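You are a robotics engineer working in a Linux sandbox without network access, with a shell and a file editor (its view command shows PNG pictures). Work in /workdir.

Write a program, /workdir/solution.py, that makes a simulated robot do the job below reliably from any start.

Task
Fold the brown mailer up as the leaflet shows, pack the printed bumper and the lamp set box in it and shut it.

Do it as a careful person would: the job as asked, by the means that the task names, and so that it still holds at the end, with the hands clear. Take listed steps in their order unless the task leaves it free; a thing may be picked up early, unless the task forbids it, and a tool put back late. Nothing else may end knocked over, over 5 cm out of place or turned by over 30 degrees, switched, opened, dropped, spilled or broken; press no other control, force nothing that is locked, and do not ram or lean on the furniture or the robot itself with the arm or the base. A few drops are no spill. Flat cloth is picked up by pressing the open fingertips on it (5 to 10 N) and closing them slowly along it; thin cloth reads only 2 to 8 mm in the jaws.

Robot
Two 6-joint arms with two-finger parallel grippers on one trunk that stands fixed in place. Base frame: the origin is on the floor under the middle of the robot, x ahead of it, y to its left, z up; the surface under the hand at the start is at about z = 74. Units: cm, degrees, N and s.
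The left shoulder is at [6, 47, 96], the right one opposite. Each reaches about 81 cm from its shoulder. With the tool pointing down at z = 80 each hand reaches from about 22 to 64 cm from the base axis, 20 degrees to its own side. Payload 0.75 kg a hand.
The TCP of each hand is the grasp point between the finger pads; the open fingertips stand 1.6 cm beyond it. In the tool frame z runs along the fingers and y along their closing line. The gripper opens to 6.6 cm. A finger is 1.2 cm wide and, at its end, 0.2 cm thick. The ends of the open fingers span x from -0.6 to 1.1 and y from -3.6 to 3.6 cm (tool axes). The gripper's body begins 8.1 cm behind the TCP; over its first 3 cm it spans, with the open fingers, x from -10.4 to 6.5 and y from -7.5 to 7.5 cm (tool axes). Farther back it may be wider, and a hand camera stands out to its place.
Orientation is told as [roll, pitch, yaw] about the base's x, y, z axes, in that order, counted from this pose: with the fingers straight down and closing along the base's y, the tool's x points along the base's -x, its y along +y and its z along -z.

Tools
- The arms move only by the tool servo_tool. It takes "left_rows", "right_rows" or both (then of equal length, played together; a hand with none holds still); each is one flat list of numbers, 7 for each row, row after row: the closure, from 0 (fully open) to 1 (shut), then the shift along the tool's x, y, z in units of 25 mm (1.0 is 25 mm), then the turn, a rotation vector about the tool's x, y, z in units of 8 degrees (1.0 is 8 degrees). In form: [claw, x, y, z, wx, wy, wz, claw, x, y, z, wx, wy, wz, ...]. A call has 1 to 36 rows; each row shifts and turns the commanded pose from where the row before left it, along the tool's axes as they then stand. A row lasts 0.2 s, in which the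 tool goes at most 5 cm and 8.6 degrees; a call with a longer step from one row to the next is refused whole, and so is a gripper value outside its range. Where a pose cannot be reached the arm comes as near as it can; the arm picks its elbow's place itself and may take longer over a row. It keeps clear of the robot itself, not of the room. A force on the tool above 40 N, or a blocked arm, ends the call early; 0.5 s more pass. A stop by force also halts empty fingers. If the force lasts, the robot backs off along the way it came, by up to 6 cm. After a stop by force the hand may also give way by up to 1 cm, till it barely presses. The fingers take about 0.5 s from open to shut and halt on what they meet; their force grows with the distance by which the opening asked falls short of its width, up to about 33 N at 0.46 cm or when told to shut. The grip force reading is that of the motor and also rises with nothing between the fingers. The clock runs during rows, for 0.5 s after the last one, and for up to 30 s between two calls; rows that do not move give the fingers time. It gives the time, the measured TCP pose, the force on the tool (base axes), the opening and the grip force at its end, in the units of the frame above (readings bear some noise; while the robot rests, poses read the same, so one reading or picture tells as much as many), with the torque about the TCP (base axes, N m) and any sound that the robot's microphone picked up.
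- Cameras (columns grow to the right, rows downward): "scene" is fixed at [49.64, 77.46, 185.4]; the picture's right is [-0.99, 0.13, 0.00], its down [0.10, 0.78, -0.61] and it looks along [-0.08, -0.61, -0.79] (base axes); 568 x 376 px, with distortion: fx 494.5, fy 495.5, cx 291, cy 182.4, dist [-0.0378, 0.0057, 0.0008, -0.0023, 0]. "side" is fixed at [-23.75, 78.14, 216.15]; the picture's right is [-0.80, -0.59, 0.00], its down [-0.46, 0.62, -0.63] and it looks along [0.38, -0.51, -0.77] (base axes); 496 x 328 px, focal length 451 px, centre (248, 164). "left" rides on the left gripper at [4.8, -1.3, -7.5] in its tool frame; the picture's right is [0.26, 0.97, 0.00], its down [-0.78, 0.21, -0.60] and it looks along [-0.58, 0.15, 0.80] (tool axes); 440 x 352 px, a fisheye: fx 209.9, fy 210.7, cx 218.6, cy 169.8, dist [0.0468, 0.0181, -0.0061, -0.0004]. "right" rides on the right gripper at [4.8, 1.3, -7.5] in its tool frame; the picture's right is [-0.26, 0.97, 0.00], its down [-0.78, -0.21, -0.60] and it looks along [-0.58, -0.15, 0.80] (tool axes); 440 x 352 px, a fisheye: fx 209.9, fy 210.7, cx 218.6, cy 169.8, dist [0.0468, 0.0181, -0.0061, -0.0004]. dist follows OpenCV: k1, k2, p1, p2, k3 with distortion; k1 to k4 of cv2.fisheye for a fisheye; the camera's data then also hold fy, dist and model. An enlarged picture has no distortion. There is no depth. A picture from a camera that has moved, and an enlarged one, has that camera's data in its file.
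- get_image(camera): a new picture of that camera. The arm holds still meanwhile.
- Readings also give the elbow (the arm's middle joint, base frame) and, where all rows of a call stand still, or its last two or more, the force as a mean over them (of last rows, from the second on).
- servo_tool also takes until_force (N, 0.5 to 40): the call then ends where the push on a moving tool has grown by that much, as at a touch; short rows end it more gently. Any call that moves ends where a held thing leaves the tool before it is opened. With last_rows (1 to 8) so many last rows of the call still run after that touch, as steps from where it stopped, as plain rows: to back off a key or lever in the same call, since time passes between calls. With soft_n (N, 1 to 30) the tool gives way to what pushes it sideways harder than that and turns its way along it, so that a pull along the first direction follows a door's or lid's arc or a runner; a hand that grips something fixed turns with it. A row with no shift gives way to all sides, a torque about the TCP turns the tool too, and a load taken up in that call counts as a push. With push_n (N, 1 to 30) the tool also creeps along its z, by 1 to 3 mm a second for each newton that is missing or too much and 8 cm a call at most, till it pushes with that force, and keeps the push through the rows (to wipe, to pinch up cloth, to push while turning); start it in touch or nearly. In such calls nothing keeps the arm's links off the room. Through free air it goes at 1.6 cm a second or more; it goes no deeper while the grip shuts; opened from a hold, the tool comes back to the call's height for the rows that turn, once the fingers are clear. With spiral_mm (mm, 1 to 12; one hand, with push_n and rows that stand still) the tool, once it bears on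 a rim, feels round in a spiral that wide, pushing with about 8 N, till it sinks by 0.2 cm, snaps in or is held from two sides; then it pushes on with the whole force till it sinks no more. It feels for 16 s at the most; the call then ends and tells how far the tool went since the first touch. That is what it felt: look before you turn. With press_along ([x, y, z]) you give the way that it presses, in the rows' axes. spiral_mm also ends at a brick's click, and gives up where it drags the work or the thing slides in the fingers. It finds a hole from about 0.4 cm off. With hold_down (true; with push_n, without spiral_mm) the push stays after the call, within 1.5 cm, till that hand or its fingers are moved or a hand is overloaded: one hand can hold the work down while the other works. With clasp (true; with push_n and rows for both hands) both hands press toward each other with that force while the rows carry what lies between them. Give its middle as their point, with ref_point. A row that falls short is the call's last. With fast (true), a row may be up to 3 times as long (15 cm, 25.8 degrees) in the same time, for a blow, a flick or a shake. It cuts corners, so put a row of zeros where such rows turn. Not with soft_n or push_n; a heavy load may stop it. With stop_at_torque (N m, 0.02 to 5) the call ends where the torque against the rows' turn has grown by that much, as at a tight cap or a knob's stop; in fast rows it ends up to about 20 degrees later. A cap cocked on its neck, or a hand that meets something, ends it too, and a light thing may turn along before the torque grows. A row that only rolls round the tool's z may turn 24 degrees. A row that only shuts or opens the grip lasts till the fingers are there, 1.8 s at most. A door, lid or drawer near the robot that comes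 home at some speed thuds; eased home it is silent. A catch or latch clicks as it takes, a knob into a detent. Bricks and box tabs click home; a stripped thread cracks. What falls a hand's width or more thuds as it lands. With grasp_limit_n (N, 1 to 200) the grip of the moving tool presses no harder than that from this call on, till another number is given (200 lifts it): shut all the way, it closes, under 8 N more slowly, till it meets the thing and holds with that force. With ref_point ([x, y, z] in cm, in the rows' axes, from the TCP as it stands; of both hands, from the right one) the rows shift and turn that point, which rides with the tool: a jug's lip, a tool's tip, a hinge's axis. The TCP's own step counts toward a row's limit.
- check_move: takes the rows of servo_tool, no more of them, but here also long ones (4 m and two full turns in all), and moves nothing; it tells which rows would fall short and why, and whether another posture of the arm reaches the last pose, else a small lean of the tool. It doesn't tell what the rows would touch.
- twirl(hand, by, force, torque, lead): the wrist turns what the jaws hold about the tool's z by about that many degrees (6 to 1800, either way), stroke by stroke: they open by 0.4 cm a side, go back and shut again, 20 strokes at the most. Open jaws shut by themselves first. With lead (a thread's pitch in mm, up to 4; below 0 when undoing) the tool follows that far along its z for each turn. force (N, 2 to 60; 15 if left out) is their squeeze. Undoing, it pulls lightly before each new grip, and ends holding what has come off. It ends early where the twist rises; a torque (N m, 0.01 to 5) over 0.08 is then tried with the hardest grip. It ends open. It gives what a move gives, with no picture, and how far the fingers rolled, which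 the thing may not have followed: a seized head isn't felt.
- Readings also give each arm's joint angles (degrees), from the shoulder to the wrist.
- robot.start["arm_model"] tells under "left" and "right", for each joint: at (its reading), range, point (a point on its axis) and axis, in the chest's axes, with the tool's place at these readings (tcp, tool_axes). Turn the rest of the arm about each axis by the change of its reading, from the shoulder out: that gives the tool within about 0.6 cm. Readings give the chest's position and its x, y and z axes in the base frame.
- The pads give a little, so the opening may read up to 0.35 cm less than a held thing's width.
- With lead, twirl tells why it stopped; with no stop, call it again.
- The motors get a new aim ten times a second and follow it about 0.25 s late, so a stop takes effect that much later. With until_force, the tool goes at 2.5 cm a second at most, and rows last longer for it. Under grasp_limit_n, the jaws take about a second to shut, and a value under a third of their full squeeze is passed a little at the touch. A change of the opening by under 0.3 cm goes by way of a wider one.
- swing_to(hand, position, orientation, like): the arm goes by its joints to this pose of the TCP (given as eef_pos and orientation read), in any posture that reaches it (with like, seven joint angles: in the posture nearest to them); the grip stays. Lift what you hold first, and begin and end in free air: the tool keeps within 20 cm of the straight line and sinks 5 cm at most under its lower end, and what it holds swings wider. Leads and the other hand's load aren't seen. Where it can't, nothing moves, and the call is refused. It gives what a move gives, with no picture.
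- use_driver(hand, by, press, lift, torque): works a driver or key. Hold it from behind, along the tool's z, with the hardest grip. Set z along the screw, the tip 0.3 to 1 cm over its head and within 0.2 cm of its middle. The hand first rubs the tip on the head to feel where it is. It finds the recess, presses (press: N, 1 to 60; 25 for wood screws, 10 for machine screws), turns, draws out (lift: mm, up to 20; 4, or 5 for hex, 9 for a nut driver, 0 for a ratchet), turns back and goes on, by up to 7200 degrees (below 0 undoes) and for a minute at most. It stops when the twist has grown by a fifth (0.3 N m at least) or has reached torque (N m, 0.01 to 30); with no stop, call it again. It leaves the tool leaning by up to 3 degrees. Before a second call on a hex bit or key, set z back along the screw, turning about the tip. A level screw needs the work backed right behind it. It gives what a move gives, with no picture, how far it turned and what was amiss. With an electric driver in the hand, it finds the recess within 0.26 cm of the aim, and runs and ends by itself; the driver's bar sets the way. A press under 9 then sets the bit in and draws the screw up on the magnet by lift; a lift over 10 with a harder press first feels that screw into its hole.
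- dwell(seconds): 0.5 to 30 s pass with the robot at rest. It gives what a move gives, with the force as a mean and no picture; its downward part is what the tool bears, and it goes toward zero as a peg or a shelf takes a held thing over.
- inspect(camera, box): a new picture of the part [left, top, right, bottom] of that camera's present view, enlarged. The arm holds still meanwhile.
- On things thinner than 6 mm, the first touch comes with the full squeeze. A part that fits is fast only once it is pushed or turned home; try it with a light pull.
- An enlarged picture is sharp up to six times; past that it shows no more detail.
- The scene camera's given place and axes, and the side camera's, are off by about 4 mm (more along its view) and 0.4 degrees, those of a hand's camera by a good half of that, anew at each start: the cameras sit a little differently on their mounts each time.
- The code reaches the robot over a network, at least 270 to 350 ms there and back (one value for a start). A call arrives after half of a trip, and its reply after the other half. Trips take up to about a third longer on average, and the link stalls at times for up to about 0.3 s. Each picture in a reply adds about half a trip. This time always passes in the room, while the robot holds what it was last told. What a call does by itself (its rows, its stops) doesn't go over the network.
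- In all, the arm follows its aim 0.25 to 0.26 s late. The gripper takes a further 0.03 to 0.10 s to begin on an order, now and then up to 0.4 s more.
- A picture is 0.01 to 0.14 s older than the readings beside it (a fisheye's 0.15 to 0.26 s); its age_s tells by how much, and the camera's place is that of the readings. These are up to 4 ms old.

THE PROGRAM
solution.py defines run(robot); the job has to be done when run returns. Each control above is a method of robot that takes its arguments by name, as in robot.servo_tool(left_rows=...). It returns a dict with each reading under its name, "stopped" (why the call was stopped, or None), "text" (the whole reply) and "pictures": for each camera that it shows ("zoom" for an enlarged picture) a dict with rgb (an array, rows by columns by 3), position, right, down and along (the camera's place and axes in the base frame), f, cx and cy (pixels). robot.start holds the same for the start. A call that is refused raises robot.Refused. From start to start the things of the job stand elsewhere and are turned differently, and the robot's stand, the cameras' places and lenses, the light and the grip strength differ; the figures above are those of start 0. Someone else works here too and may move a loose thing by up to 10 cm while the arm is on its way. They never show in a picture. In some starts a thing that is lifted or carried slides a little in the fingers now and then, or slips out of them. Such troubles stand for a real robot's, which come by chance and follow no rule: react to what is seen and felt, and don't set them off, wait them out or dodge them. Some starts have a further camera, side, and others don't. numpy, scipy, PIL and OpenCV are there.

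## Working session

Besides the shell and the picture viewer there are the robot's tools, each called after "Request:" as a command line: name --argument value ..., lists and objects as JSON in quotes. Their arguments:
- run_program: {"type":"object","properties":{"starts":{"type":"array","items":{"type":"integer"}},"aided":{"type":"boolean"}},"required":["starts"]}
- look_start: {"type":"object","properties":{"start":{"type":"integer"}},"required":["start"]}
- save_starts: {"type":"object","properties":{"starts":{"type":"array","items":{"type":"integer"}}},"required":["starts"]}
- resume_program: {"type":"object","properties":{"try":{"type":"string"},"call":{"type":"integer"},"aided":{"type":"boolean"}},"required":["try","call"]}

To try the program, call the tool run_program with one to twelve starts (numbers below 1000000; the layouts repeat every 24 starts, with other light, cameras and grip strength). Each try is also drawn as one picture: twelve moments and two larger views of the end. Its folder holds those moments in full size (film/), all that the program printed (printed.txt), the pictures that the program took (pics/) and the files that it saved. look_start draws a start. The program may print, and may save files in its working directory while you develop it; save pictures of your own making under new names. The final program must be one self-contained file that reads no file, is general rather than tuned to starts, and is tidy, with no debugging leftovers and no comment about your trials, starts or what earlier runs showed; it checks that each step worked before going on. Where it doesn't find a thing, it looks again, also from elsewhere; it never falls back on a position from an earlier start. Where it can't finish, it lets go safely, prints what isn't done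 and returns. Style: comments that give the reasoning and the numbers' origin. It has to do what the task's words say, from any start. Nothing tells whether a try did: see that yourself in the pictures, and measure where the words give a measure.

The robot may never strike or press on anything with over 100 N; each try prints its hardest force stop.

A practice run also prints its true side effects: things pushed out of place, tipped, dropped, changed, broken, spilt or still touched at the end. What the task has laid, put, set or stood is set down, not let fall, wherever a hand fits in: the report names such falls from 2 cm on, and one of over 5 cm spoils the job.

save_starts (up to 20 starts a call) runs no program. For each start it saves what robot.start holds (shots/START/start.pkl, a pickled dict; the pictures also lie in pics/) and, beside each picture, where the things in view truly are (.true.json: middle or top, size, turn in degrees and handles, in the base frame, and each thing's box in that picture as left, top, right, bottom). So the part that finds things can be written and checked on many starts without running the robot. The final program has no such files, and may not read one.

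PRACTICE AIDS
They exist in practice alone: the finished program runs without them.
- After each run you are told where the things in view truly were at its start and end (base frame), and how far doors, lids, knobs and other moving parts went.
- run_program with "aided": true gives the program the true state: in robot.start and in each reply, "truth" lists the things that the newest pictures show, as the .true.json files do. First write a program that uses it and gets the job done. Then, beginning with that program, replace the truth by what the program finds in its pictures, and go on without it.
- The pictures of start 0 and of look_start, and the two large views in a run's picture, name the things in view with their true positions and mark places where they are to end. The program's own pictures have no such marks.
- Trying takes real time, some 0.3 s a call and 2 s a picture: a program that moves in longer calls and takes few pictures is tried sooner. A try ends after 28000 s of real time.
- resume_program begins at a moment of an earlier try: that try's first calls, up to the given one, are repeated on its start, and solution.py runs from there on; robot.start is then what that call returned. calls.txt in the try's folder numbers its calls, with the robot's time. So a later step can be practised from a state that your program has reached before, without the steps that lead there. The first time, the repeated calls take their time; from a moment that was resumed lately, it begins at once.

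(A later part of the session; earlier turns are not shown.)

```bash
cd /workdir && cat src/c_fold.py
```

```text
class Unfinished(Exception):
    pass


def framed(tip, R, gap, jaw, near):
    back, out, roll = Rot.from_matrix(R @ DOWN).as_euler('YXZ', degrees=True)
    return P(*tip, back, -out, wrap(roll - near) + near, gap, jaw)


def on_ear(end, wall, ear, spin, gap=0., jaw=0, away=0., dy=0.):
    c, s = polar(1, wall)
    up, inward, Y = np.array([end * c, 0, s]), np.array([-end * s, 0, c]), np.array([0, 1., 0])
    c, s = polar(1, ear)
    along, normal = c * Y + s * inward, c * inward - s * Y
    c, s = polar(1, spin)
    z = -(c * along + s * up)
    tip = np.array([5.15 * end, 8.5 + dy, 0.15]) + 2.3 * up + 2.1 * along - away * z
    return framed(tip, np.c_[np.cross(-normal, z), -normal, z], gap, jaw, -60 * end)


FRONT, BACK = -1, 1
NAME = {FRONT: 'front', BACK: 'back'}
SWING = {FRONT: (48, [0, 50, 90, 110, 140], [85, 85, 0, -25, -40]),
         BACK: (35, [0, 30, 60, 90, 110, 140, 162], [80, 72, 38, -5, -45, -58, -72])}
SURVEY = [P(0, 14, 12, 0, 10, 0), P(0, 11, 10, -20, 0, 0), P(0, 11, 10, 20, 0, 0), P(-5, 8, 5, 0, 25, 90), P(0, 14, 8, 0, 20, -90),
          P(3, 9, 5, -5, 65, -90), P(5, 11, 4, 7, 55, -99), P(-1, 11, 7, 0, 8, -180)]


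class Folder(Eyes):
    def refresh(self, *hands, cm=0.6, deg=2.):
        self.unsure(cm, deg)
        return any([self.look(hand) for hand in hands])

    def on_card(self, point):
        x, y = self.local(point)[:2]
        if self.standing and x < 0:
            return False
        return -9.5 < x < 19.5 and abs(y) < 6.8 or abs(x) < 3.8 and abs(y) < 19.5 or abs(x) < 9.3 and abs(y) < 11.3

    def drag(self, x, y):
        F = lambda z: P(0, 10, z, 0, 8, 0, 0)
        for _ in range(8):
            pivot = self.world([4, 0, 0])
            shift, turn = [x + 4, y, TABLE] - pivot, float(np.clip(wrap(-self.heading), -50, 50))
            if np.linalg.norm(shift) < 1.2 and abs(turn) < 3:
                self.heading = wrap(self.heading)
                return
            if np.linalg.norm(shift) > 4 and abs(turn) > 40:
                turn = 0.
            carried = lambda p: pivot + shift + rot('Z', turn) @ (p - pivot)
            span = rot('Z', -turn / 2) @ [0, 10, 0]
            spots = [pivot + [i, j, 0] for i in range(-10, 11) for j in range(-10, 11)]
            spot = min((p for p in spots if self.on_card(p + span) and self.on_card(p - span)),
                       key=lambda p: sum(((q - [38, 0, TABLE])**2).sum() for q in (p, carried(p))))
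            self.both([F(9), F(1.5), F(1), F(0.4), F(-0.2)], 20, frame=(spot, -turn / 2), tag='dpress')
            grip = lambda: ((self.read('left')[0] + self.read('right')[0]) / 2 * [1, 1, 0],
                            np.degrees(np.arctan2(*((self.read('left')[0] - self.read('right')[0])[:2] * [-1, 1]))))
            (start, start_angle), aim, aim_angle = grip(), carried(spot), turn / 2
            for _ in range(2):
                self.both([F(-0.2)], 6, 18, frame=(aim, aim_angle), tag='dragged')
                at, angle = grip()
                short, short_angle = carried(start + [0, 0, TABLE]) - at - [0, 0, TABLE], start_angle + turn - angle
                aim, aim_angle = aim + np.clip(short, -1.5, 1.5), aim_angle + np.clip(short_angle, -8, 8)
            self.origin, self.heading = at + rot('Z', angle - start_angle) @ (self.origin - start), self.heading + angle - start_angle
            self.both([F(0.6), F(10)], 10, frame=(at + [0, 0, TABLE], angle))
            self.refresh(*SIDE, cm=1, deg=3)
        raise Unfinished('the mailer could not be slid into place')

    def survey(self):
        for pose in SURVEY:
            self.both([pose], 20, 80)
            self.refresh(*SIDE, cm=0, deg=0)
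        self.both([P(0, 16, 12, 0, 10, 0)], 20, 80)

    def hold(self, hand, x, y, out):
        F = lambda z: P(x, y, z, 0, out, 0, 0)
        self.go(hand, [F(7), F(1.5), F(1), F(0.6), F(0.3)], 20)
        self.press(hand, 17)
        self.held = F, (self.origin, self.heading)

    def unhold(self, hand, z):
        self.go(hand, [self.held[0](z)], frame=self.held[1])
        self.settle(hand)

    def lift_edge(self, hand, x, edge, length, roll, push):
        floor = 0.
        F = lambda y, z, dx=0: P(x + dx, y, floor + z, 0, 8, roll, OPEN, 1 if roll == 0 else -1)
        lead = [F(edge + 1, 5), F(edge + 1.1, 1.2), F(edge + 1.15, 0.6), F(edge + 1.2, 0.2)]
        for aim in np.arange(-0.3, -1.6, -0.35):
            self.go(hand, lead + [F(edge + 1.25, aim)], 20, tag='touch')
            lead = []
            if self.lag(hand)[2] > 0.25:
                break
        floor = aim + self.lag(hand)[2]
        lead, last, behind = [F(edge + 1.2, 0)], np.inf, 0.
        for aim in np.arange(edge - 0.7, edge - 2.8, -0.4):
            if not self.go(hand, lead + [F(aim, 0.3 * max(0, behind - 0.2), -0.35)], 3, tag='seek'):
                return None
            lead, behind = [], self.lag(hand)[1]
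            felt = aim + behind
            if last - felt < 0.17 and behind > 0.6 or behind > 1.4:
                break
            last = felt
        else:
            return None
        A = lambda f, r=length, d=push, dx=-0.35: F(felt - length + polar(r, f)[0] - d, 0.3 + polar(r, f)[1], dx)
        self.go(hand, [A(f) for f in np.linspace(0, 48, 7)], 5, tag='lift')
        self.go(hand, [A(48, length, 0, 0), A(40, length + 1, 0, 0), A(20, length + 1.2, 0, 0), F(felt + 1, 0.4), F(felt + 0.3, 0.3)], 10, tag='off')
        self.go(hand, [F(felt - 0.7, 0.35), A(15, length - 0.3, 0.7, 0), A(30, length - 1, 0.7, 0), A(42, length - 1.5, 0.5, 0)], 5, tag='under')
        return felt + 0.1 - edge

    def wall(self, end):
        hand, holder, x = 'left', 'right', 7.5 * end
        spin, walls, ears = SWING[end]
        F = lambda y, z, gap: P(x, y, z, 0, 8, 0, gap, 1)
        self.move({hand: [P(x, 14, 10, 0, 8, 0)], holder: [P(4 * end, 8, 10, 0, 18, 0, 0)]}, 20)
        for attempt in range(3):
            self.hold(holder, 4 * end, 5, 18)
            self.refresh(hand)
            dy = self.lift_edge(hand, x, 13.15, 4.65, 0, 1.2 + 0.15 * attempt) or 0.
            shut, ajar = on_ear(end, 0, 82, 15, dy=dy), on_ear(end, 0, 82, 15, 3, 1, dy=dy + 0.4)
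            self.go(hand, [F(9.7 + dy, 2.2, 4.5), ajar, shut, shut], 6, tag='pinch')
            if self.width(hand) > 0.08:
                break
            self.go(hand, [ajar, ajar, F(11, 7, 4)], 10)
            self.unhold(holder, 7)
        else:
            raise Unfinished(f'the {NAME[end]} wall is not up')
        self.lying -= {(NAME[end] + ' ear', 1)}
        self.unhold(holder, 7)
        self.hold(holder, 0, 17.5, 20)
        self.refresh(hand)
        A = lambda f, *grip: on_ear(end, f, np.interp(f, [0, 30], [82, np.interp(30, walls, ears)]), *grip, dy=dy)
        self.go(hand, [A(f, 15) for f in (10, 20, 30, 40, 50, 62, 62, 62)], 6, tag='first')
        self.go(hand, [A(f, 15) for f in (50, 40, 30)] + [A(30, 15, 1.2, 1)] * 2, 6, tag='loose')
        self.go(hand, [A(30, (15 + spin) / 2, 1.2, 1), A(30, spin, 1.2, 1), A(30, spin), A(30, spin)], 6, tag='again')
        G = lambda f, **grip: on_ear(end, f, np.interp(f, walls, ears), spin, dy=dy, **grip) - P(0, 0, np.interp(f, [135, 162], [0, 1.5]), gap=0)
        self.go(hand, [G(f) for f in np.linspace(35, 90, 12)], 6, tag='over')
        self.go(hand, [G(f) for f in np.linspace(95, 140, 10)], 6, tag='over')
        for f in np.linspace(140, walls[-1], 4)[1:]: self.go(hand, [G(f)], 6, tag='over')
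        self.wait(6); self.status('held',[hand])
        self.go(hand, [G(f) for f in np.linspace(walls[-1], 88, 14)[1:]], 6, tag='back')
        self.go(hand, [G(88, gap=2.5), G(88, gap=2.5), G(88, gap=2.5, away=7)], 10, tag='free')
        self.settle(hand)
        self.unhold(holder, 9)
        self.lying -= {(part, s) for part in (NAME[end] + ' ear', 'front' if end == FRONT else 'lid') for s in (1, -1)}
        self.standing.append(([4.6 * end, -13.5, -1], [6.8 * end, 13.5, 6.2]))
        if end == BACK:
            self.standing.append(([5, -13, 5], [10, 13, 21]))
        self.go(hand, [P(0, 18, 12, 0, 10, 0, 0)], 20)
        self.refresh(*SIDE, cm=1, deg=3)

    def over(self, hand, roll, gap=0.):
        """Goes to the hand's own side of the tray and rolls there."""
        self.go(hand, [P(-4, 20, 14, 0, 10, self.goal[hand][6], gap), P(-4, 20, 14, 0, 10, roll, gap)], 20, 80)

    def grab(self, hand, y=4.5, out=25, to=40.5):
        F = lambda z, gap, x=-5.2, back=0: P(x, y, z, back, out, 90, gap)
        self.over(hand, 90, 4)
        self.go(hand, [F(9, 4.5, -5.5)], 20, 80)
        self.go(hand, [F(3.2, 4.5, -5.5), *[F(3.2, gap) for gap in np.linspace(4, 0, 11)], F(3.2, 0)], 10, tag='grab')
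        self.origin, self.heading = np.array([to, 0, TABLE]), 0.
        self.go(hand, [F(3.3, 0, -5.1, 3)], 6, 15, tag='carry')
        self.press(hand, 15)
        self.status('pressed', [hand])
        self.unsure(0.6, 2)

    def here(self, hand, dx=0., dz=0., gap=None):
        g = self.goal[hand]
        x, y, z = self.local(g[:3])
        return P(x + dx, SIDE[hand] * y, z + dz, *g[4:7], g[7] if gap is None else gap)

    def relax(self, hand):
        """A stop on force sets the command to the measured pose, which takes the press off without any sideways jerk."""
        self.restart(hand)
        self.go(hand, [self.here(hand, dz=-1.2)], 2, until_force=1, tag='relax')

    def ungrab(self, hand):
        self.relax(hand)
        self.go(hand, [self.here(hand, gap=1), self.here(hand, gap=2), self.here(hand, -0.3, gap=4), self.here(hand, -0.3, 7, 4)], 15, tag='ungrab')
        self.over(hand, 90, 4)
        self.settle(hand)

    def inspect_side(self, hand):
        self.go(hand, [P(0, 20, 13, 0, 20, -90, OPEN)], 20, 80)
        self.settle(hand)
        self.refresh(hand, cm=0.4, deg=1.5)

    def sweep(self, hand, end, plane, hinge, z, back, radius, give):
        def B(f, rho=None):
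            y, n = polar(rho or np.interp(f, [90, 180], [radius, 2.3]), f)
            n += np.interp(f, [0, 30, 70, 110], [0, give, give, 0])
            return P(end * (plane - n), hinge + y, z, back, 65, -90, np.clip(n + np.interp(f, [60, 90, 110], [2.8, 1.5, 0.15]), 0, OPEN), -end)
        near = B(-50, 4.5)
        self.go(hand, [np.r_[near[0], 17, z + 2.4, near[3:]]], 20, 80)
        self.settle(hand)
        self.go(hand, [near], 10)
        self.go(hand, [B(f) for f in range(-30, 31, 20)], 5, tag='sweep')
        self.go(hand, [B(f) for f in range(50, 91, 20)], 5, tag='sweep')
        self.go(hand, [B(f) for f in range(110, 151, 20)], 5, tag='sweep')
        self.go(hand, [P(end * (plane - 0.3), hinge - 2.3, z, back, 65, -90, 0)] * 3, 4, tag='clamp')
        if self.width(hand) < 0.33:
            self.go(hand, [P(end * (plane + 0.5), y, z, back, 65, -90, 2.5) for y in (hinge - 2.3, hinge + 7)], 6, tag='missed')
            return False
        self.wait(3)
        self.go(hand, [B(150), B(130), B(110), B(95), P(end * (plane - 3.1), hinge + 2.5, z + 1, back, 65, -90, 5, -end),
                       P(end * (plane - 3.1), 16, z + 3.4, back, 65, -90, 3, -end)], 8, tag='free')
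        return True

    def ear(self, hand, end):
        if abs(self.goal[hand][6] + 90) > 20:
            self.over(hand, -90)
        for attempt in range(3):
            self.inspect_side(hand)
            if self.sweep(hand, end, 5.28, 8.5, 3.6, -5 * end, 3.2, 0.4 * attempt):
                break
        else:
            raise Unfinished(f'the {hand} {NAME[end]} ear is not folded in')
        self.standing.append(([0.4 * end, 7.2 * SIDE[hand], -1], [5 * end, 9 * SIDE[hand], 5.8]))

    def flap(self, hand):
        F = lambda y, z, gap=OPEN, jaw=-1, out=8: P(-2.8, y, z, 0, out, -180, gap, jaw)
        self.over(hand, -90, OPEN)
        self.inspect_side(hand)
        self.go(hand, [P(-2.8, 20, 14, 0, 8, -180)], 20, 80)
        for attempt in range(2):
            dy = self.lift_edge(hand, -2.8, 20.85, 5.85, -180, 1.2 + 0.15 * attempt) or 0.
            self.go(hand, [F(dy + 16.6, 3.2, 4.5), F(dy + 16.1, 3.3, 3), F(dy + 15.6, 3.4, 0, 0), F(dy + 15.6, 3.4, 0, 0)], 5, tag='pinch')
            if self.width(hand) > 0.08:
                break
            self.go(hand, [F(dy + 16.3, 3.4, 3), F(dy + 16.3, 3.4, 3), F(dy + 18, 9, 4)], 10)
        else:
            raise Unfinished(f'the {hand} side wall is not up')

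        def A(outer, lean, up, gap=0., dy=0.):
            y, z = np.add(polar(5.81, outer), polar(up, lean))
            return F(dy + 8.82 + y, z + 0.15, gap, 0, 90 - lean)
        self.go(hand, [A(f, 82 + f / 8, np.interp(f, [40, 90], [3.4, 3.05]), dy=dy + 0.45 - f / 200) for f in range(10, 91, 10)], 6, tag='raise')
        self.lying -= {('flap', SIDE[hand])}
        O = lambda y, z, gap, out=12: P(-0.9, y, z, -9, out, -180, gap, -1)
        self.go(hand, [F(8.8, 9.7, 3.4, -1, -3), O(12, 8.5, 3.4, 5), O(12.8, 5.6, 3.4), O(12, 5.4, 3.4)], 8, tag='slide')
        self.go(hand, [O(10.1, 5.8, 3.0), O(10.1, 5.8, 3.0)], 6, tag='in')
        self.go(hand, [O(10.1, 5.8, 1.5), O(10.1, 5.8, 0), O(10.1, 5.8, 0)], tag='deep')
        for outer, lean in ((68, 88), (56, 98), (45, 108)):
            y, z = polar(5.55, outer)
            self.go(hand, [O(9 + y, z + 0.15, 0, 90 - lean)] * 2, 5, tag='crease')
        self.wait(2)
        self.go(hand, [O(13.8, 4.2, 3, -10)] * 2, tag='let go')
        self.go(hand, [O(14.8, 6, 4, 0), O(14.8, 12.5, 4, 0), F(19, 12.5, 3.4, 1, 10)], 12, tag='open')
        self.settle(hand)
        self.roll(hand)

    def roll(self, hand):
        I = lambda y, z, gap, out=14: P(-1.4, y, z, -7, out, -180, gap, 1)
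        O = lambda z, gap, out, y=8.9: P(-1.4, y, z, -7, out, -180, gap, -1)
        C = lambda z, gap, y=8.5, out=0: P(-1.4, y, z, -7, out, -180, gap)
        T = lambda z: P(0, 8.5, z, -15, 0, -180, 0)
        self.clicks = 0
        self.go(hand, [I(19, 6, 3.4), I(14, 6.2, 3.4), I(10.5, 6.8, 3.4), I(8.6, 7.0, 3.2)], 10, tag='upright')
        for attempt in range(4):
            for p in ((7.6, 6.8, 2.8), (7.2, 6.0, 2.4), (7.15, 5.2, 2.2), (7.1, 4.4, 2.0, 10)):
                self.go(hand, [I(*p), I(*p)], 4, tag='wipe')
            for p in ((3.2, 2.3, 5), (2.4, 2.7, 2), (1.8, 2.9, 0)):
                self.go(hand, [O(*p), O(*p)], 4, tag='down')
            for gap in (2.5, 2.0, 1.6, 1.2, 0.8, 0.8):
                self.go(hand, [O(1.8, gap, 2)] * 3, 4, tag='foot')
            self.go(hand, [O(1.3, 0.75, -2), O(0.7, 0.75, -6), O(0.7, 0.75, -6)], 3, tag='drag')
            self.go(hand, [C(1.2, 3, out=-4)] * 2, tag='loose')
            self.go(hand, [C(7.5, 3), C(7.5, 0)], 10, tag='free')
            self.settle(hand)
            self.go(hand, [T(7.3)])
            self.go(hand, [T(5.6)] * 2, 3, tag='seat')
            self.go(hand, [T(8), C(9, 3, 16, 12)], 10, tag='free')
            if self.clicks:
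                return
            self.go(hand, [O(7, 6, 18, 15.5), O(3.8, 6, 18, 14.5), O(4.4, 5, 18, 11), O(5.2, 3.4, 18, 9.3)], 6, tag='again')
        raise Unfinished(f'the {hand} side wall has not clicked home')
```

```bash
cd /workdir && cat src/d_shut.py dev/devlib.py dev/bot.py dev/r1.py dev/rest.py dev/r3.py dev/mock.py
```

```text
HINGE, LID = np.array([5.4, 5.93]), 9.97


def on_lid(lid, tuck, along_lid, along_tuck):
    """(x, z) of a point on the lid or tuck flap; the angles count forward from upright."""
    return HINGE + np.add(polar(along_lid, 90 + lid), polar(along_tuck, 90 + lid + tuck))


class Packer(Folder):
    def feel_side(self, hand):
        F = lambda z, gap: P(-1.4, 8.5, z, -7, 0, -180, gap)
        self.go(hand, [F(9, 4.5)], 20, 80)
        self.settle(hand)
        self.go(hand, [F(4, 4.5), F(4, 2), F(4, 0), F(4, 0)], 10, tag='feel')
        width, off = self.width(hand), self.lag(hand)[1]
        self.go(hand, [F(4, 3), F(4, 3), F(9, 3)], 10)

    def wing(self, hand):
        self.over(hand, -90)
        for attempt in range(3):
            self.gaugeup()
            if self.sweep(hand, BACK, 5.6, 7.7, 10.4, 2, 3.8, 0.6 + 0.5 * attempt):
                return
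        raise Unfinished(f'the {hand} wing is not folded in')

    def tuck(self, hand):
        def T(lid, tuck, gap=0., s=1.7):
            x, z = on_lid(lid, tuck, LID - 0.1, s)
            return P(x, 4.5, z, -lid - tuck, 12, 90, gap)
        self.over(hand, 90, OPEN)
        self.go(hand, [P(0, 17, 22, 0, 15, 90), T(-2, 0, OPEN, 7)], 20, 80)
        self.settle(hand)
        self.go(hand, [T(-2, 0, OPEN), T(-2, 0, 2), T(-2, 0), T(-2, 0)], 10, tag='tuck')
        for lid, tuck in ((-5, 20), (-15, 40), (-32, 60), (-50, 80), (-65, 96), (-76, 108)):
            self.go(hand, [T(lid + 6, tuck - 8), T(lid, tuck)], 6, tag='bend')
        self.wait(4)
        self.go(hand, [T(-64, 94), T(-52, 78), T(-40, 62), T(-40, 62, 3), T(-40, 62, 3)], 6, tag='let go')
        self.go(hand, [T(-40, 62, 3, 7.5), P(0, 15, 22, 0, 10, 90, 3)], 15, tag='free')

    def lift_item(self, hand, centre, axis, width, offset):
        s = SIDE[hand]
        options = [(np.array([*centre[:2], TABLE]), wrap(axis - 90 + flip)) for flip in (0, 180)]
        F = lambda z, gap: P(0, offset, z, 0, 0, -90, gap)
        frame = min(options, key=lambda f: abs(ik(hand, *self.pose(hand, self.resolve(hand, F(1, 0), f)))[0][5]))
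        gap = min(OPEN, width + 2.6)
        self.go(hand, [F(12, gap)], 20, 80, frame=frame)
        self.settle(hand)
        self.go(hand, [F(3, gap), F(0.7, gap), F(0.7, gap)], 10, frame=frame, tag='down')
        self.go(hand, [F(0.7, width + 0.5), F(0.7, 0), F(0.7, 0)], 10, frame=frame, tag='grip')
        self.go(hand, [F(9, 0)], 10, frame=frame, tag='up')

    def lay_lamp(self, hand):
        F = lambda x, z, back, gap, jaw=0: P(x, 2.5, z, back, 0, -90, gap, jaw)
        self.go(hand, [P(-2, 15, 9, 0, 0, -90, 0), F(-0.5, 9, -5, 0)], 15, 60)
        self.settle(hand)
        self.go(hand, [F(0.2, 3, -2, 0), F(0.2, 1.05, 0, 0), F(0.2, 1.05, 0, 0)], 6, tag='lower')
        self.go(hand, [F(0.2, 1.05, 0, 4.8)] * 2, tag='open')
        self.go(hand, [F(-1.2, 1.1, -9, 4.7, -1), F(-0.1, 1.1, -18, 4.6, -1), F(-0.1, 1.1, -18, 4.6, -1)], 3, tag='push')
        self.go(hand, [F(-0.8, 2.6, -14, 4.6, -1), F(-3, 9, -10, 4.6, -1), P(-3, 20, 12, 0, 10, -90, 4.6)], 12, tag='out')

    def lay_bumper(self, hand):
        F = lambda x, z, back, gap: P(x, 3, z, back, 0, -90, gap)
        self.go(hand, [P(-2, 18, 9, 0, 0, -90, 0), F(-1.5, 9, 0, 0)], 15, 60)
        self.settle(hand)
        self.go(hand, [F(-1.5, 4, 2, 0), F(-1.95, 2.4, 6, 0), F(-1.95, 1.15, 7, 0), F(-1.95, 1.15, 7, 0)], 6, tag='lower')
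        self.go(hand, [F(-1.9, 1.15, 7, 3.0)] * 2, tag='open')
        self.go(hand, [F(-1.6, 3.5, 5, 3.0), F(-1.5, 9, 0, 3.0), P(-3, 20, 12, 0, 10, -90, 3)], 12, tag='out')

    def hold_rim(self, hand):
        F = lambda z: P(0, 8.45, z, 0, 45, 90, OPEN)
        self.over(hand, 90, OPEN)
        self.go(hand, [F(9)], 20, 80)
        self.settle(hand)
        self.go(hand, [F(6.9), F(6.4)], 5)
        self.press(hand, 15)
        self.status('rim', [hand])

    def shut(self, hand):
        def C(lid, tuck, a=3.4, y=2., gap=5.8):
            x, z = on_lid(lid, tuck, LID, a) + polar(0.15, lid + tuck)
            return P(x, y, z, min(45, 90 - lid - np.degrees(np.arcsin((a * np.sin(np.radians(tuck)) + 0.3) / gap))), np.interp(lid, [-45, 20], [68, 55]), -90, gap, -1)
        self.go(hand, [P(2, 20, 19, 10, 50, -90), C(-45, 45, y=15)], 20, 60)
        self.settle(hand)
        self.go(hand, [C(-45, 45)], 15, tag='behind')
        for lid, tuck in ((-30, 58), (-15, 62), (0, 68), (15, 78), (28, 90), (40, 102), (50, 110), (58, 113), (64, 113)):
            self.go(hand, [C(lid, tuck)], 6, 30, tag='cap')
        self.go(hand, [C(68, 110, 2.9), C(72, 106, 2.2)], 4, 30, tag='enter')
        def R(lid, z=0.):
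            x, z0 = on_lid(lid, 0, 4.5, 0) + polar(0.15, lid)
            return P(x, 2, z0 + z, np.interp(lid, [72, 90], [-5, 10]), 55, -90, OPEN, 1)
        for lid in (74, 80, 85, 89):
            self.go(hand, [R(lid)], 4, 30, tag='push')
        self.go(hand, [R(91, 4)], 8, tag='off')
        F = lambda z: P(-3.3, 0, z, 0, 15, -90, 0)
        self.go(hand, [F(11), F(7.5)], 10, 60)
        for z in (6.6, 6.1, 5.7, 5.3):
            self.go(hand, [F(z)] * 2, 4, tag='home')
        self.go(hand, [F(12)], 8, tag='off')


# ---------------------------------------------------------------- dev only
from scipy.spatial import cKDTree
import sys
SHORT={'front wall':'F','back wall':'B','lid':'lid','tuck flap':'tuck'}
for s_ in('left','right'):
    for a_,b_ in(('front ear','fe'),('back ear','be'),('outer wall','o'),('wall top','t'),('inner wall','i'),('lid wing','w')): SHORT[s_+' '+a_]=s_[0].upper()+b_
def _grid(xs,ys,ds,st=1.2):
    g=[np.linspace(a,b,max(2,int(np.ceil(abs(b-a)/st))+1)) for a,b in(xs,ys,ds)]
    G=np.stack(np.meshgrid(*g,indexing='ij'),-1); m=np.ones(G.shape[:3],bool); m[1:-1,1:-1,1:-1]=0
    return G[m]*[1,1,-1]
BODYP={'rail':np.r_[_grid((-2.2,2.0),(-7.5,7.5),(9,11.5)),_grid((-3.3,3.3),(-3.5,3.5),(9,11.5))],'cam':_grid((4.1,6.5),(-2.5,2.5),(8.7,11)),
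       'big':np.r_[_grid((-10.9,-6.5),(-2.5,2.5),(10.5,15.5)),_grid((-6.5,-3),(-2,2),(13,15.5))],'wrist':_grid((-3,3),(-3,3),(11.5,23),1.5)}
def hand_pts(h,tip,R,gap):
    o={k:tip+v@R.T for k,v in BODYP.items()}
    f=[(x,s*(gap/2+y),-d) for d in np.arange(3,9.1,1) for s in(1,-1) for x in np.linspace(-min(3,.55+.38*d),min(3,.55+.28*d),4) for y in(.087*d,min(2.6,.2+.43*d))]
    o['fing']=tip+np.array(f)@R.T
    q,_=ik(h,tip,R); az,up=np.radians([-SIDE[h]*q[0],q[1]+11.31]); E=np.array([6,47*SIDE[h],96])+UPPER*np.array([np.sin(up)*np.cos(az),np.sin(up)*np.sin(az),np.cos(up)])
    W=tip-R@TIP-HAND*R[:,2]; u=unit(W-E); a=unit(np.cross(u,[0,0,1])); c=np.cross(u,a)
    o['arm']=np.array([E+(W-E)*t+2.8*(a*np.cos(k)+c*np.sin(k)) for t in np.linspace(0,1,12) for k in np.arange(6)*1.047])
    return o
def panel_pts(A):
    g=lambda k:A.get(k,0.)
    def rect(T,x0,x1,y0,y1,keep=None):
        p=_grid((x0,x1),(y0,y1),(0,0),0.9)
        if keep: p=p[keep(p)]
        return p@T[0].T+T[1]
    def hinge(T,ax,pt,a):
        R=Rot.from_rotvec(np.radians(a)*np.array(ax,float)).as_matrix(); pt=np.array(pt,float); return T[0]@R,T[0]@(pt-R@pt)+T[1]
    I=(np.eye(3),np.array([0,0,.15])); F=hinge(I,(0,1,0),(-5.15,0,0),g('F')); B=hinge(I,(0,-1,0),(5.15,0,0),g('B')); L=hinge(B,(0,-1,0),(10.93,0,0),g('lid')); K=hinge(L,(0,-1,0),(20.9,0,0),g('tuck'))
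    o={'F':rect(F,-10.92,-5.15,-8.5,8.5),'B':rect(B,5.15,10.93,-8.5,8.5),'lid':rect(L,10.93,20.9,-7.7,7.7),'tuck':rect(K,20.9,26,-7.5,7.5)}
    for n,s in(('L',1),('R',-1)):
        o[n+'fe']=rect(hinge(F,(s,0,0),(0,8.5*s,0),g(n+'fe')),-10.7,-5.5,8.5*s,13*s); o[n+'be']=rect(hinge(B,(s,0,0),(0,8.5*s,0),g(n+'be')),5.5,10.7,8.5*s,13*s)
        o[n+'w']=rect(hinge(L,(s,0,0),(0,7.7*s,0),g(n+'w')),11.2,20.5,7.7*s,12*s,lambda p:abs(p[:,1])-7.7<(p[:,0]-11)*.9)
        O=hinge(I,(s,0,0),(0,8.82*s,0),g(n+'o')); T=hinge(O,(s,0,0),(0,14.63*s,0),g(n+'t')); N=hinge(T,(s,0,0),(0,15.31*s,0),g(n+'i'))
        o[n+'o']=rect(O,-5.15,5.15,8.82*s,14.63*s); o[n+'i']=rect(N,-4.9,4.9,15.31*s,20.9*s)
    return o
class Dev:
    """mixin: logs, truth, clearance"""
    def __init__(s,robot):
        s.log=open('log.txt','a'); s.ang={}; s.n=0; s.true=None; s.items={}; s.tag=''; s.quiet=False; s.warn=[]; s.told=set(); s.mock=type(robot).__name__=='M'; s.shown={}
        s.cams=dict(robot.start.get('pictures',{})); super().__init__(robot); s.take(robot.start); s.shown=dict(s.ang)
    def L(s,*a): print(*a,file=s.log,flush=True)
    def take(s,r):
        tr=r.get('truth',[])
        if isinstance(tr,dict): tr=tr['things']
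        for t in tr:
            n=t['name'].replace('brown mailer ','')
            if n in SHORT: s.ang[SHORT[n]]=t['now']
            elif t['name']=='brown mailer': s.true=(np.array(t['centre']),(t['yaw']+90+180)%360-180,t['tilt'])
            else: s.items[n]=t
    def sync(s):
        if s.true is not None: s.origin=np.r_[s.true[0][:2],TABLE]; s.heading=s.true[1]
    def call(s,name,**k):
        r=super().call(name,**k); s.n+=1; s.take(r)
        if r.get('stopped') or 'short' in r.get('text',''): s.L('   STOP',s.n,r.get('stopped'),[l[:200] for l in r['text'].split('\n') if 'short' in l])
        for l in r.get('text','').split('\n'):
            if l and not l.startswith(('clock','left_','right_','chest','stopped','truth')) and l[:25] not in s.told: s.L('   TEXT',s.n,l[:250]); s.told|={l[:25]}-{l[:25]*('heard' in l or 'click' in l and not s.mock or 'force' in l)}
        return r
    def follow(s,steps,tag='',**k):
        w=[]; N=len(next(iter(steps.values()))); hh=(99,''); tb=(99,'')
        for h in steps:
            Q=[ik(h,*s.pose(h,g)) for g in steps[h]]; q=np.array([x[0] for x in Q]); d=max(x[1] for x in Q)
            if d>59.8 or abs(q[:,5]).max()>168 or abs(q[:,3]).max()>168 or q[:,1].max()>68 or q[:,4].min()<8 or q[:,4].max()>122 or q[:,2].max()>165: w.append(f'IK {h[0]} d{d:.1f} {q.min(0).round().astype(int).tolist()} {q.max(0).round().astype(int).tolist()}')
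        for i in sorted(set(range(0,N,2 if s.mock else 99))|{N-1}):
            Pn={}
            for h in SIDE:
                g=steps[h][i] if h in steps else s.goal[h]; Pn[h]=hand_pts(h,*s.pose(h,g),g[7])
            nm={h:np.concatenate([[k_]*len(v) for k_,v in Pn[h].items()]) for h in SIDE}; A={h:np.vstack(list(Pn[h].values())) for h in SIDE}
            d,j=cKDTree(A['left']).query(A['right'],distance_upper_bound=4); m=d.argmin()
            if d[m]<hh[0]: hh=(d[m],f"{nm['left'][j[m]]}/{nm['right'][m]}@{i}/{N}")
            for h in steps:
                m=A[h][:,2].argmin()
                if nm[h][m]!='fing' and A[h][m,2]-TABLE<tb[0]: tb=(A[h][m,2]-TABLE,h[0]+nm[h][m])
        if hh[0]<2.2: w.append(f'HH {hh[0]:.1f} {hh[1]}')
        if tb[0]<1.0: w.append(f'TB {tb[0]:.1f} {tb[1]}')
        if s.true is not None:
            pp=panel_pts(s.ang); Rb=rot('Z',s.true[1]); ob=np.r_[s.true[0][:2],TABLE]
            pn=np.concatenate([[n]*len(p) for n,p in pp.items()]); T=cKDTree(np.vstack(list(pp.values()))); worst={}
            for i in sorted(set(range(0,N,2 if s.mock else 4))|{N-1}):
                for h in steps:
                    for k_,v in hand_pts(h,*s.pose(h,steps[h][i]),steps[h][i][7]).items():
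                        pl=np.maximum(v[:,0]-17.5,v[:,2]-84).min()
                        if pl<1: worst[h[0]+k_+'~plat']=min(worst.get(h[0]+k_+'~plat',(9,0)),(pl,i))
                        if k_=='fing': continue
                        d,j=T.query((v-ob)@Rb,distance_upper_bound=3); m=d.argmin()
                        if d[m]<0.9: n=f'{h[0]}{k_}~{pn[j[m]]}'; worst[n]=min(worst.get(n,(9,0)),(d[m],i))
            w+=[f'{n} {d:.1f}@{i}/{N}' for n,(d,i) in worst.items()]
        ok=super().follow(steps,**k)
        if tag or w or not ok or any(abs(v-s.shown.get(k,0))>3 for k,v in s.ang.items()): s.status(tag,list(steps),w)
        return ok
    def status(s,tag,hands=(),w=()):
        r=s.reply; t=f"{s.n} {tag}"; f=lambda v,n=1:','.join(f'{x:.{n}f}' for x in v)
        for h in hands:
            p,R=s.read(h); Z=rot('Z',-s.heading)
            t+=f" |{h[0]} {f(s.local(p))} e{f(Z@(p-s.goal[h][:3]))} F{f(Z@r[h+'_contact_force'],0)} w{r[h+'_width']:.2f}"
        if s.true is not None:
            t+=f" |box {f(s.local(s.true[0])[:2])} {s.true[1]-s.heading:.0f}"+(f" t{s.true[2]}" if s.true[2] else '')
            t+=''.join(f' {k}{v:.0f}' for k,v in sorted(s.ang.items()) if abs(v-s.shown.get(k,0))>1.4)
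            s.shown.update({k:v for k,v in s.ang.items() if abs(v-s.shown.get(k,0))>1.4})
        s.L(t+(' !! '+'; '.join(w) if w else ''))
    def state(s): s.L('   STATE',' '.join(f'{k}{v:.0f}' for k,v in sorted(s.ang.items()) if abs(v)>.9),s.true)
    def zoom(s,cam,p,half):
        if cam not in s.cams:
            try: s.cams[cam]=s.call('get_image',camera=cam)['pictures'][cam]
            except Exception: return
        c=s.cams[cam];d=s.world(p)-c['position'];z=d@c['along']
        u=c['cx']+c['f']*(d@c['right'])/z;v=c['cy']+c['f']*(d@c['down'])/z;w=half*c['f']/z
        H,Wd=c['rgb'].shape[:2]
        r=s.call('inspect',camera=cam,box=[int(max(0,u-1.5*w)),int(max(0,v-w)),int(min(Wd,u+1.5*w)),int(min(H,v+w))])
        cv2.imwrite(f'z{s.n:03d}.png',r['pictures']['zoom']['rgb'][:,:,::-1])
    def pic(s,cam):
        r=s.call('get_image',camera=cam); cv2.imwrite(f'z{s.n:03d}.png',r['pictures'][cam]['rgb'][:,:,::-1])
class Bot(Dev,Packer):
    def lag(s,h):
        return np.array([0,1.5,.3]) if s.mock else super().lag(h)
    def width(s,h): return .5 if s.mock else super().width(h)
    def lift_edge(s,*a):
        r=super().lift_edge(*a); s.L('   edge dy',r and round(r,2)); return 0 if s.mock else r
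    def look(s,h,picture=None):
        if s.mock:
            s.robot.r['truth'][0].update(centre=[*s.origin[:2],74.1],yaw=s.heading-90); s.take(s.robot.r); return True
        picture=picture or s.call('get_image',camera=h)['pictures'][h]
        import pickle; pickle.dump((h,picture,{k:v for k,v in s.reply.items() if k not in('pictures','truth')},s.dump(),s.true),open(f'look{s.n:03d}.pkl','wb'))
        ok=super().look(h,picture); m,q,n,v=s.seen; f=lambda v,n=1:','.join(f'{x:.{n}f}' for x in v)
        s.L(f"{s.n} look {h[0]} {'ok' if ok else 'BAD'} q{q:.2f} n{n} m{f(m[:3])} r{f(np.degrees(m[3:]))}"+(f" |box {f(s.local(s.true[0])[:2])} {wrap(s.true[1]-s.heading):.1f}" if s.true else ''))
        im=v.cam['rgb'][:,:,::-1].copy(); Ln=s.lines
        for p,c in zip(v.project(Ln[:,:3]),Ln[:,9]): cv2.circle(im,(int(p[0]*4+.5),int(p[1]*4+.5)),5,(255,0,0) if c else (0,0,255),-1,cv2.LINE_AA,2)
        cv2.imwrite(f'l{s.n:03d}.jpg',im)
        if s.gauge is not None: s.origin=np.r_[s.true[0][:2]-s.gauge[:2],TABLE]; s.heading=s.true[1]-s.gauge[2]
        return ok
    gauge=None
    def dump(s): return {k:getattr(s,k) for k in('origin','heading','error','doubt','lying','standing','goal','sent','slack','ang','gauge','held_') if hasattr(s,k)}
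    def load(s,blob):
        import pickle,base64
        for k,v in pickle.loads(base64.b64decode(blob)).items(): setattr(s,k,v)
        if s.mock:
            for h in SIDE: p,R=s.sent[h]; s.robot.r[h+'_eef_pos']=p-R@TIP; s.robot.r[h+'_orientation']=Rot.from_matrix(R@DOWN).as_euler('xyz',degrees=True)
        s.shown=dict(s.ang)
    def in_sight(s,v): s.lines=super().in_sight(v); return s.lines
    def save(s,name):
        import pickle; s.L('MARK',name,s.n); pickle.dump(s.dump(),open(name+'.pkl','wb'))
    def gaugeup(s):
        if s.mock: s.robot.r['truth'][0].update(centre=[*s.origin[:2],74.1],yaw=s.heading-90); s.take(s.robot.r); return
        s.take(s.call('get_image',camera='scene')); s.L('   gauge',s.local(s.true[0]-np.r_[s.gauge[:2],0])[:2].round(1),round(wrap(s.true[1]-s.gauge[2]-s.heading),1)); s.origin=np.r_[s.true[0][:2]-s.gauge[:2],TABLE]; s.heading=s.true[1]-s.gauge[2]
    def fake(s,**k):
        if s.mock: s.ang.update(k)
    def item(s,n):
        if s.mock: return ([34,37,75],142) if 'bump' in n else ([33.4,-26.6,75],-78)
        t=s.items[n]; return np.array(t['centre'])-np.r_[s.gauge[:2],0],t['yaw']
    def where(s):
        for n,t in s.items.items():
            if n in('printed bumper','lamp set box'): s.L('   ITEM',n,s.local(t['centre']).round(1),round(wrap(t['yaw']-s.heading)),t['tilt'])
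    def shot(s,h,pose=None):
        import pickle
        if pose is not None: s.go(h,[pose],20,80)
        if s.mock: return
        picture=s.call('get_image',camera=h)['pictures'][h]
        pickle.dump((h,picture,{k:v for k,v in s.reply.items() if k not in('pictures','truth')},s.dump(),s.true),open(f'look{s.n:03d}.pkl','wb'))
        cv2.imwrite(f's{s.n:03d}.jpg',picture['rgb'][:,:,::-1])
def run(robot):
    b=Bot(robot); b.sync(); b.origin=b.origin+[.5,-.5,0]
    try:
        b.both([P(0,14,12,0,10,0)],20,frame=(b.world([4,0,0])*[.5,.5,1]+[19,0,0],0.)); b.refresh(*SIDE,cm=1,deg=2)
        b.drag(36,1); b.survey(); b.gauge=np.r_[b.true[0][:2]-b.origin[:2],b.true[1]-b.heading]; b.L('GAUGE',b.gauge); b.wall(FRONT); b.state(); b.drag(36,1); b.wall(BACK); b.state(); b.save('walls')
        if not b.mock and min(b.ang['F'],b.ang['B'])<65: return
        b.grab('right'); b.ear('left',FRONT); b.ear('left',BACK); b.state()
        b.over('left',-90); b.ungrab('right'); b.gaugeup()
        b.grab('left'); b.ear('right',FRONT); b.ear('right',BACK); b.state(); b.save('ears')
        b.flap('right'); b.state(); b.fake(Ro=90,Rt=90,Ri=90); b.save('flap1')
        b.ungrab('left'); b.gaugeup(); b.grab('right',1,42); b.flap('left'); b.state(); b.save('flap2')
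        rest(b)
    except Unfinished as e: b.L('UNFINISHED',e); b.state()
def rest(b):
    b.fake(Lo=90,Lt=90,Li=90); b.over('left',-90); b.shot('left',P(0,20,13,0,20,-90)); b.shot('left',P(-1,15,10,0,10,-90))
    b.wing('left'); b.fake(Lw=100); b.state(); b.over('left',-90)
    b.ungrab('right'); b.gaugeup(); b.grab('left',2,8,37); b.over('right',-90); b.shot('right',P(0,20,13,0,20,-90)); b.shot('right',P(-1,15,10,0,10,-90))
    b.wing('right'); b.fake(Rw=100); b.state(); b.gaugeup(); b.save('wings'); b.tuck('right'); b.fake(lid=-35,tuck=58); b.state()
    b.over('right',-90); b.ungrab('left'); b.over('left',-90); b.gaugeup(); b.shot('right',P(-3,14,14,0,15,-90)); b.shot('right',P(-3,8,12,0,5,-90)); b.over('right',-90); b.save('bent')
    b.lift_item('right',*b.item('lamp set box'),4.2,0); b.shot('right'); b.lay_lamp('right'); b.gaugeup(); b.where()
    b.lift_item('left',*b.item('printed bumper'),2.4,2.8); b.shot('left'); b.lay_bumper('left'); b.gaugeup(); b.where(); b.shot('left',P(-3,14,14,0,15,-90)); b.shot('left',P(-3,8,12,0,5,-90)); b.over('left',-90); b.save('packed')
    close(b)
def close(b):
    b.fake(lid=0,tuck=0,Lw=0,Rw=0,B=0); b.hold_rim('right'); b.shut('left'); b.state(); b.over('left',-90)
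    b.relax('right'); b.go('right',[b.here('right',dz=5)]); b.over('right',-90); b.wait(10); b.gaugeup(); b.state(); b.where(); b.shot('left',P(-3,14,14,0,15,-90)); b.go('left',[P(-6,26,14,0,10,-90)],20); b.zoom('scene',(0,0,5),14)
def run(robot):
    b=Bot(robot); b.load(BLOB); b.gauge=np.array([0,-.05]); b.state()
    b.flap('right'); b.fake(Ro=90,Rt=90,Ri=90); b.state()
    b.ungrab('left'); b.gaugeup(); b.grab('right',1,42); b.flap('left'); b.state(); b.zoom('scene',(0,0,5),14); b.save('flap2')
    if not b.mock and b.ang['Li']<70: return
    rest(b)
# kinematic stand-in: python3 dev/mock.py [start]  (runs solution.py, perfect arms, box fixed)
import sys,os,pickle,json,glob,numpy as np
from scipy.spatial.transform import Rotation as Rot
n=sys.argv[1] if len(sys.argv)>1 else '6'
st=pickle.load(open(f'/workdir/shots/{n}/start.pkl','rb')); D=np.diag([-1.,1,-1])
class M:
    Refused=RuntimeError
    def __init__(s):
        s.start=st; s.r={k:v for k,v in st.items() if k!='pictures'}; s.r['truth']=[{'name':'brown mailer','centre':[float(os.environ.get('CX',36)),0,74.1],'yaw':-90,'tilt':0}]; st['truth']=s.r['truth']; s.r['truth'][0]['centre'][1]=float(os.environ.get('CY',0)); s.r['text']='click'; s.r['stopped']=None; s.t=0
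    def servo_tool(s,**k):
        for h in('left','right'):
            if h+'_rows' not in k: continue
            p=np.array(s.r[h+'_eef_pos'],float); R=Rot.from_euler('xyz',s.r[h+'_orientation'],degrees=True).as_matrix()@D
            rows=np.array(k[h+'_rows']).reshape(-1,7); assert len(rows)<=36
            for w in rows:
                assert np.linalg.norm(w[1:4])<=2.0 and np.linalg.norm(w[4:])<=1.075,w
                p=p+R@w[1:4]*2.5; R=R@Rot.from_rotvec(np.radians(w[4:]*8)).as_matrix()
            s.r[h+'_eef_pos']=p; s.r[h+'_orientation']=Rot.from_matrix(R@D).as_euler('xyz',degrees=True); s.r[h+'_width']=6.6*(1-w[0])
        return dict(s.r)
    def dwell(s,**k): return dict(s.r)
    def swing_to(s,hand,position,orientation,**k): s.r[hand+'_eef_pos']=position; s.r[hand+'_orientation']=orientation; return dict(s.r)
    def get_image(s,camera): return dict(s.r,pictures=st['pictures'])
    def inspect(s,camera,box): return dict(s.r,pictures={'zoom':st['pictures']['scene']})
src=open('/workdir/solution.py').read(); os.makedirs('/tmp/mock',exist_ok=True); os.chdir('/tmp/mock')
for f in glob.glob('*'): os.remove(f)
g={}; exec(compile(src,'solution.py','exec'),g); m=M()
for kv in os.environ.get('ANG','').split():
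    k,v=kv.split('='); m.r['truth'].append({'name':{b:a for a,b in g['SHORT'].items()}[k],'now':float(v)})
for h in('left','right'):
    if os.environ.get('UP'): m.r[h+'_eef_pos']=st[h+'_eef_pos']=[35,22 if h=='left' else -18,90]
g['run'](m)
for l in open('log.txt'):
    if '!!' in l: print(l.split('|')[0],l.split('!!')[1],end='')
```

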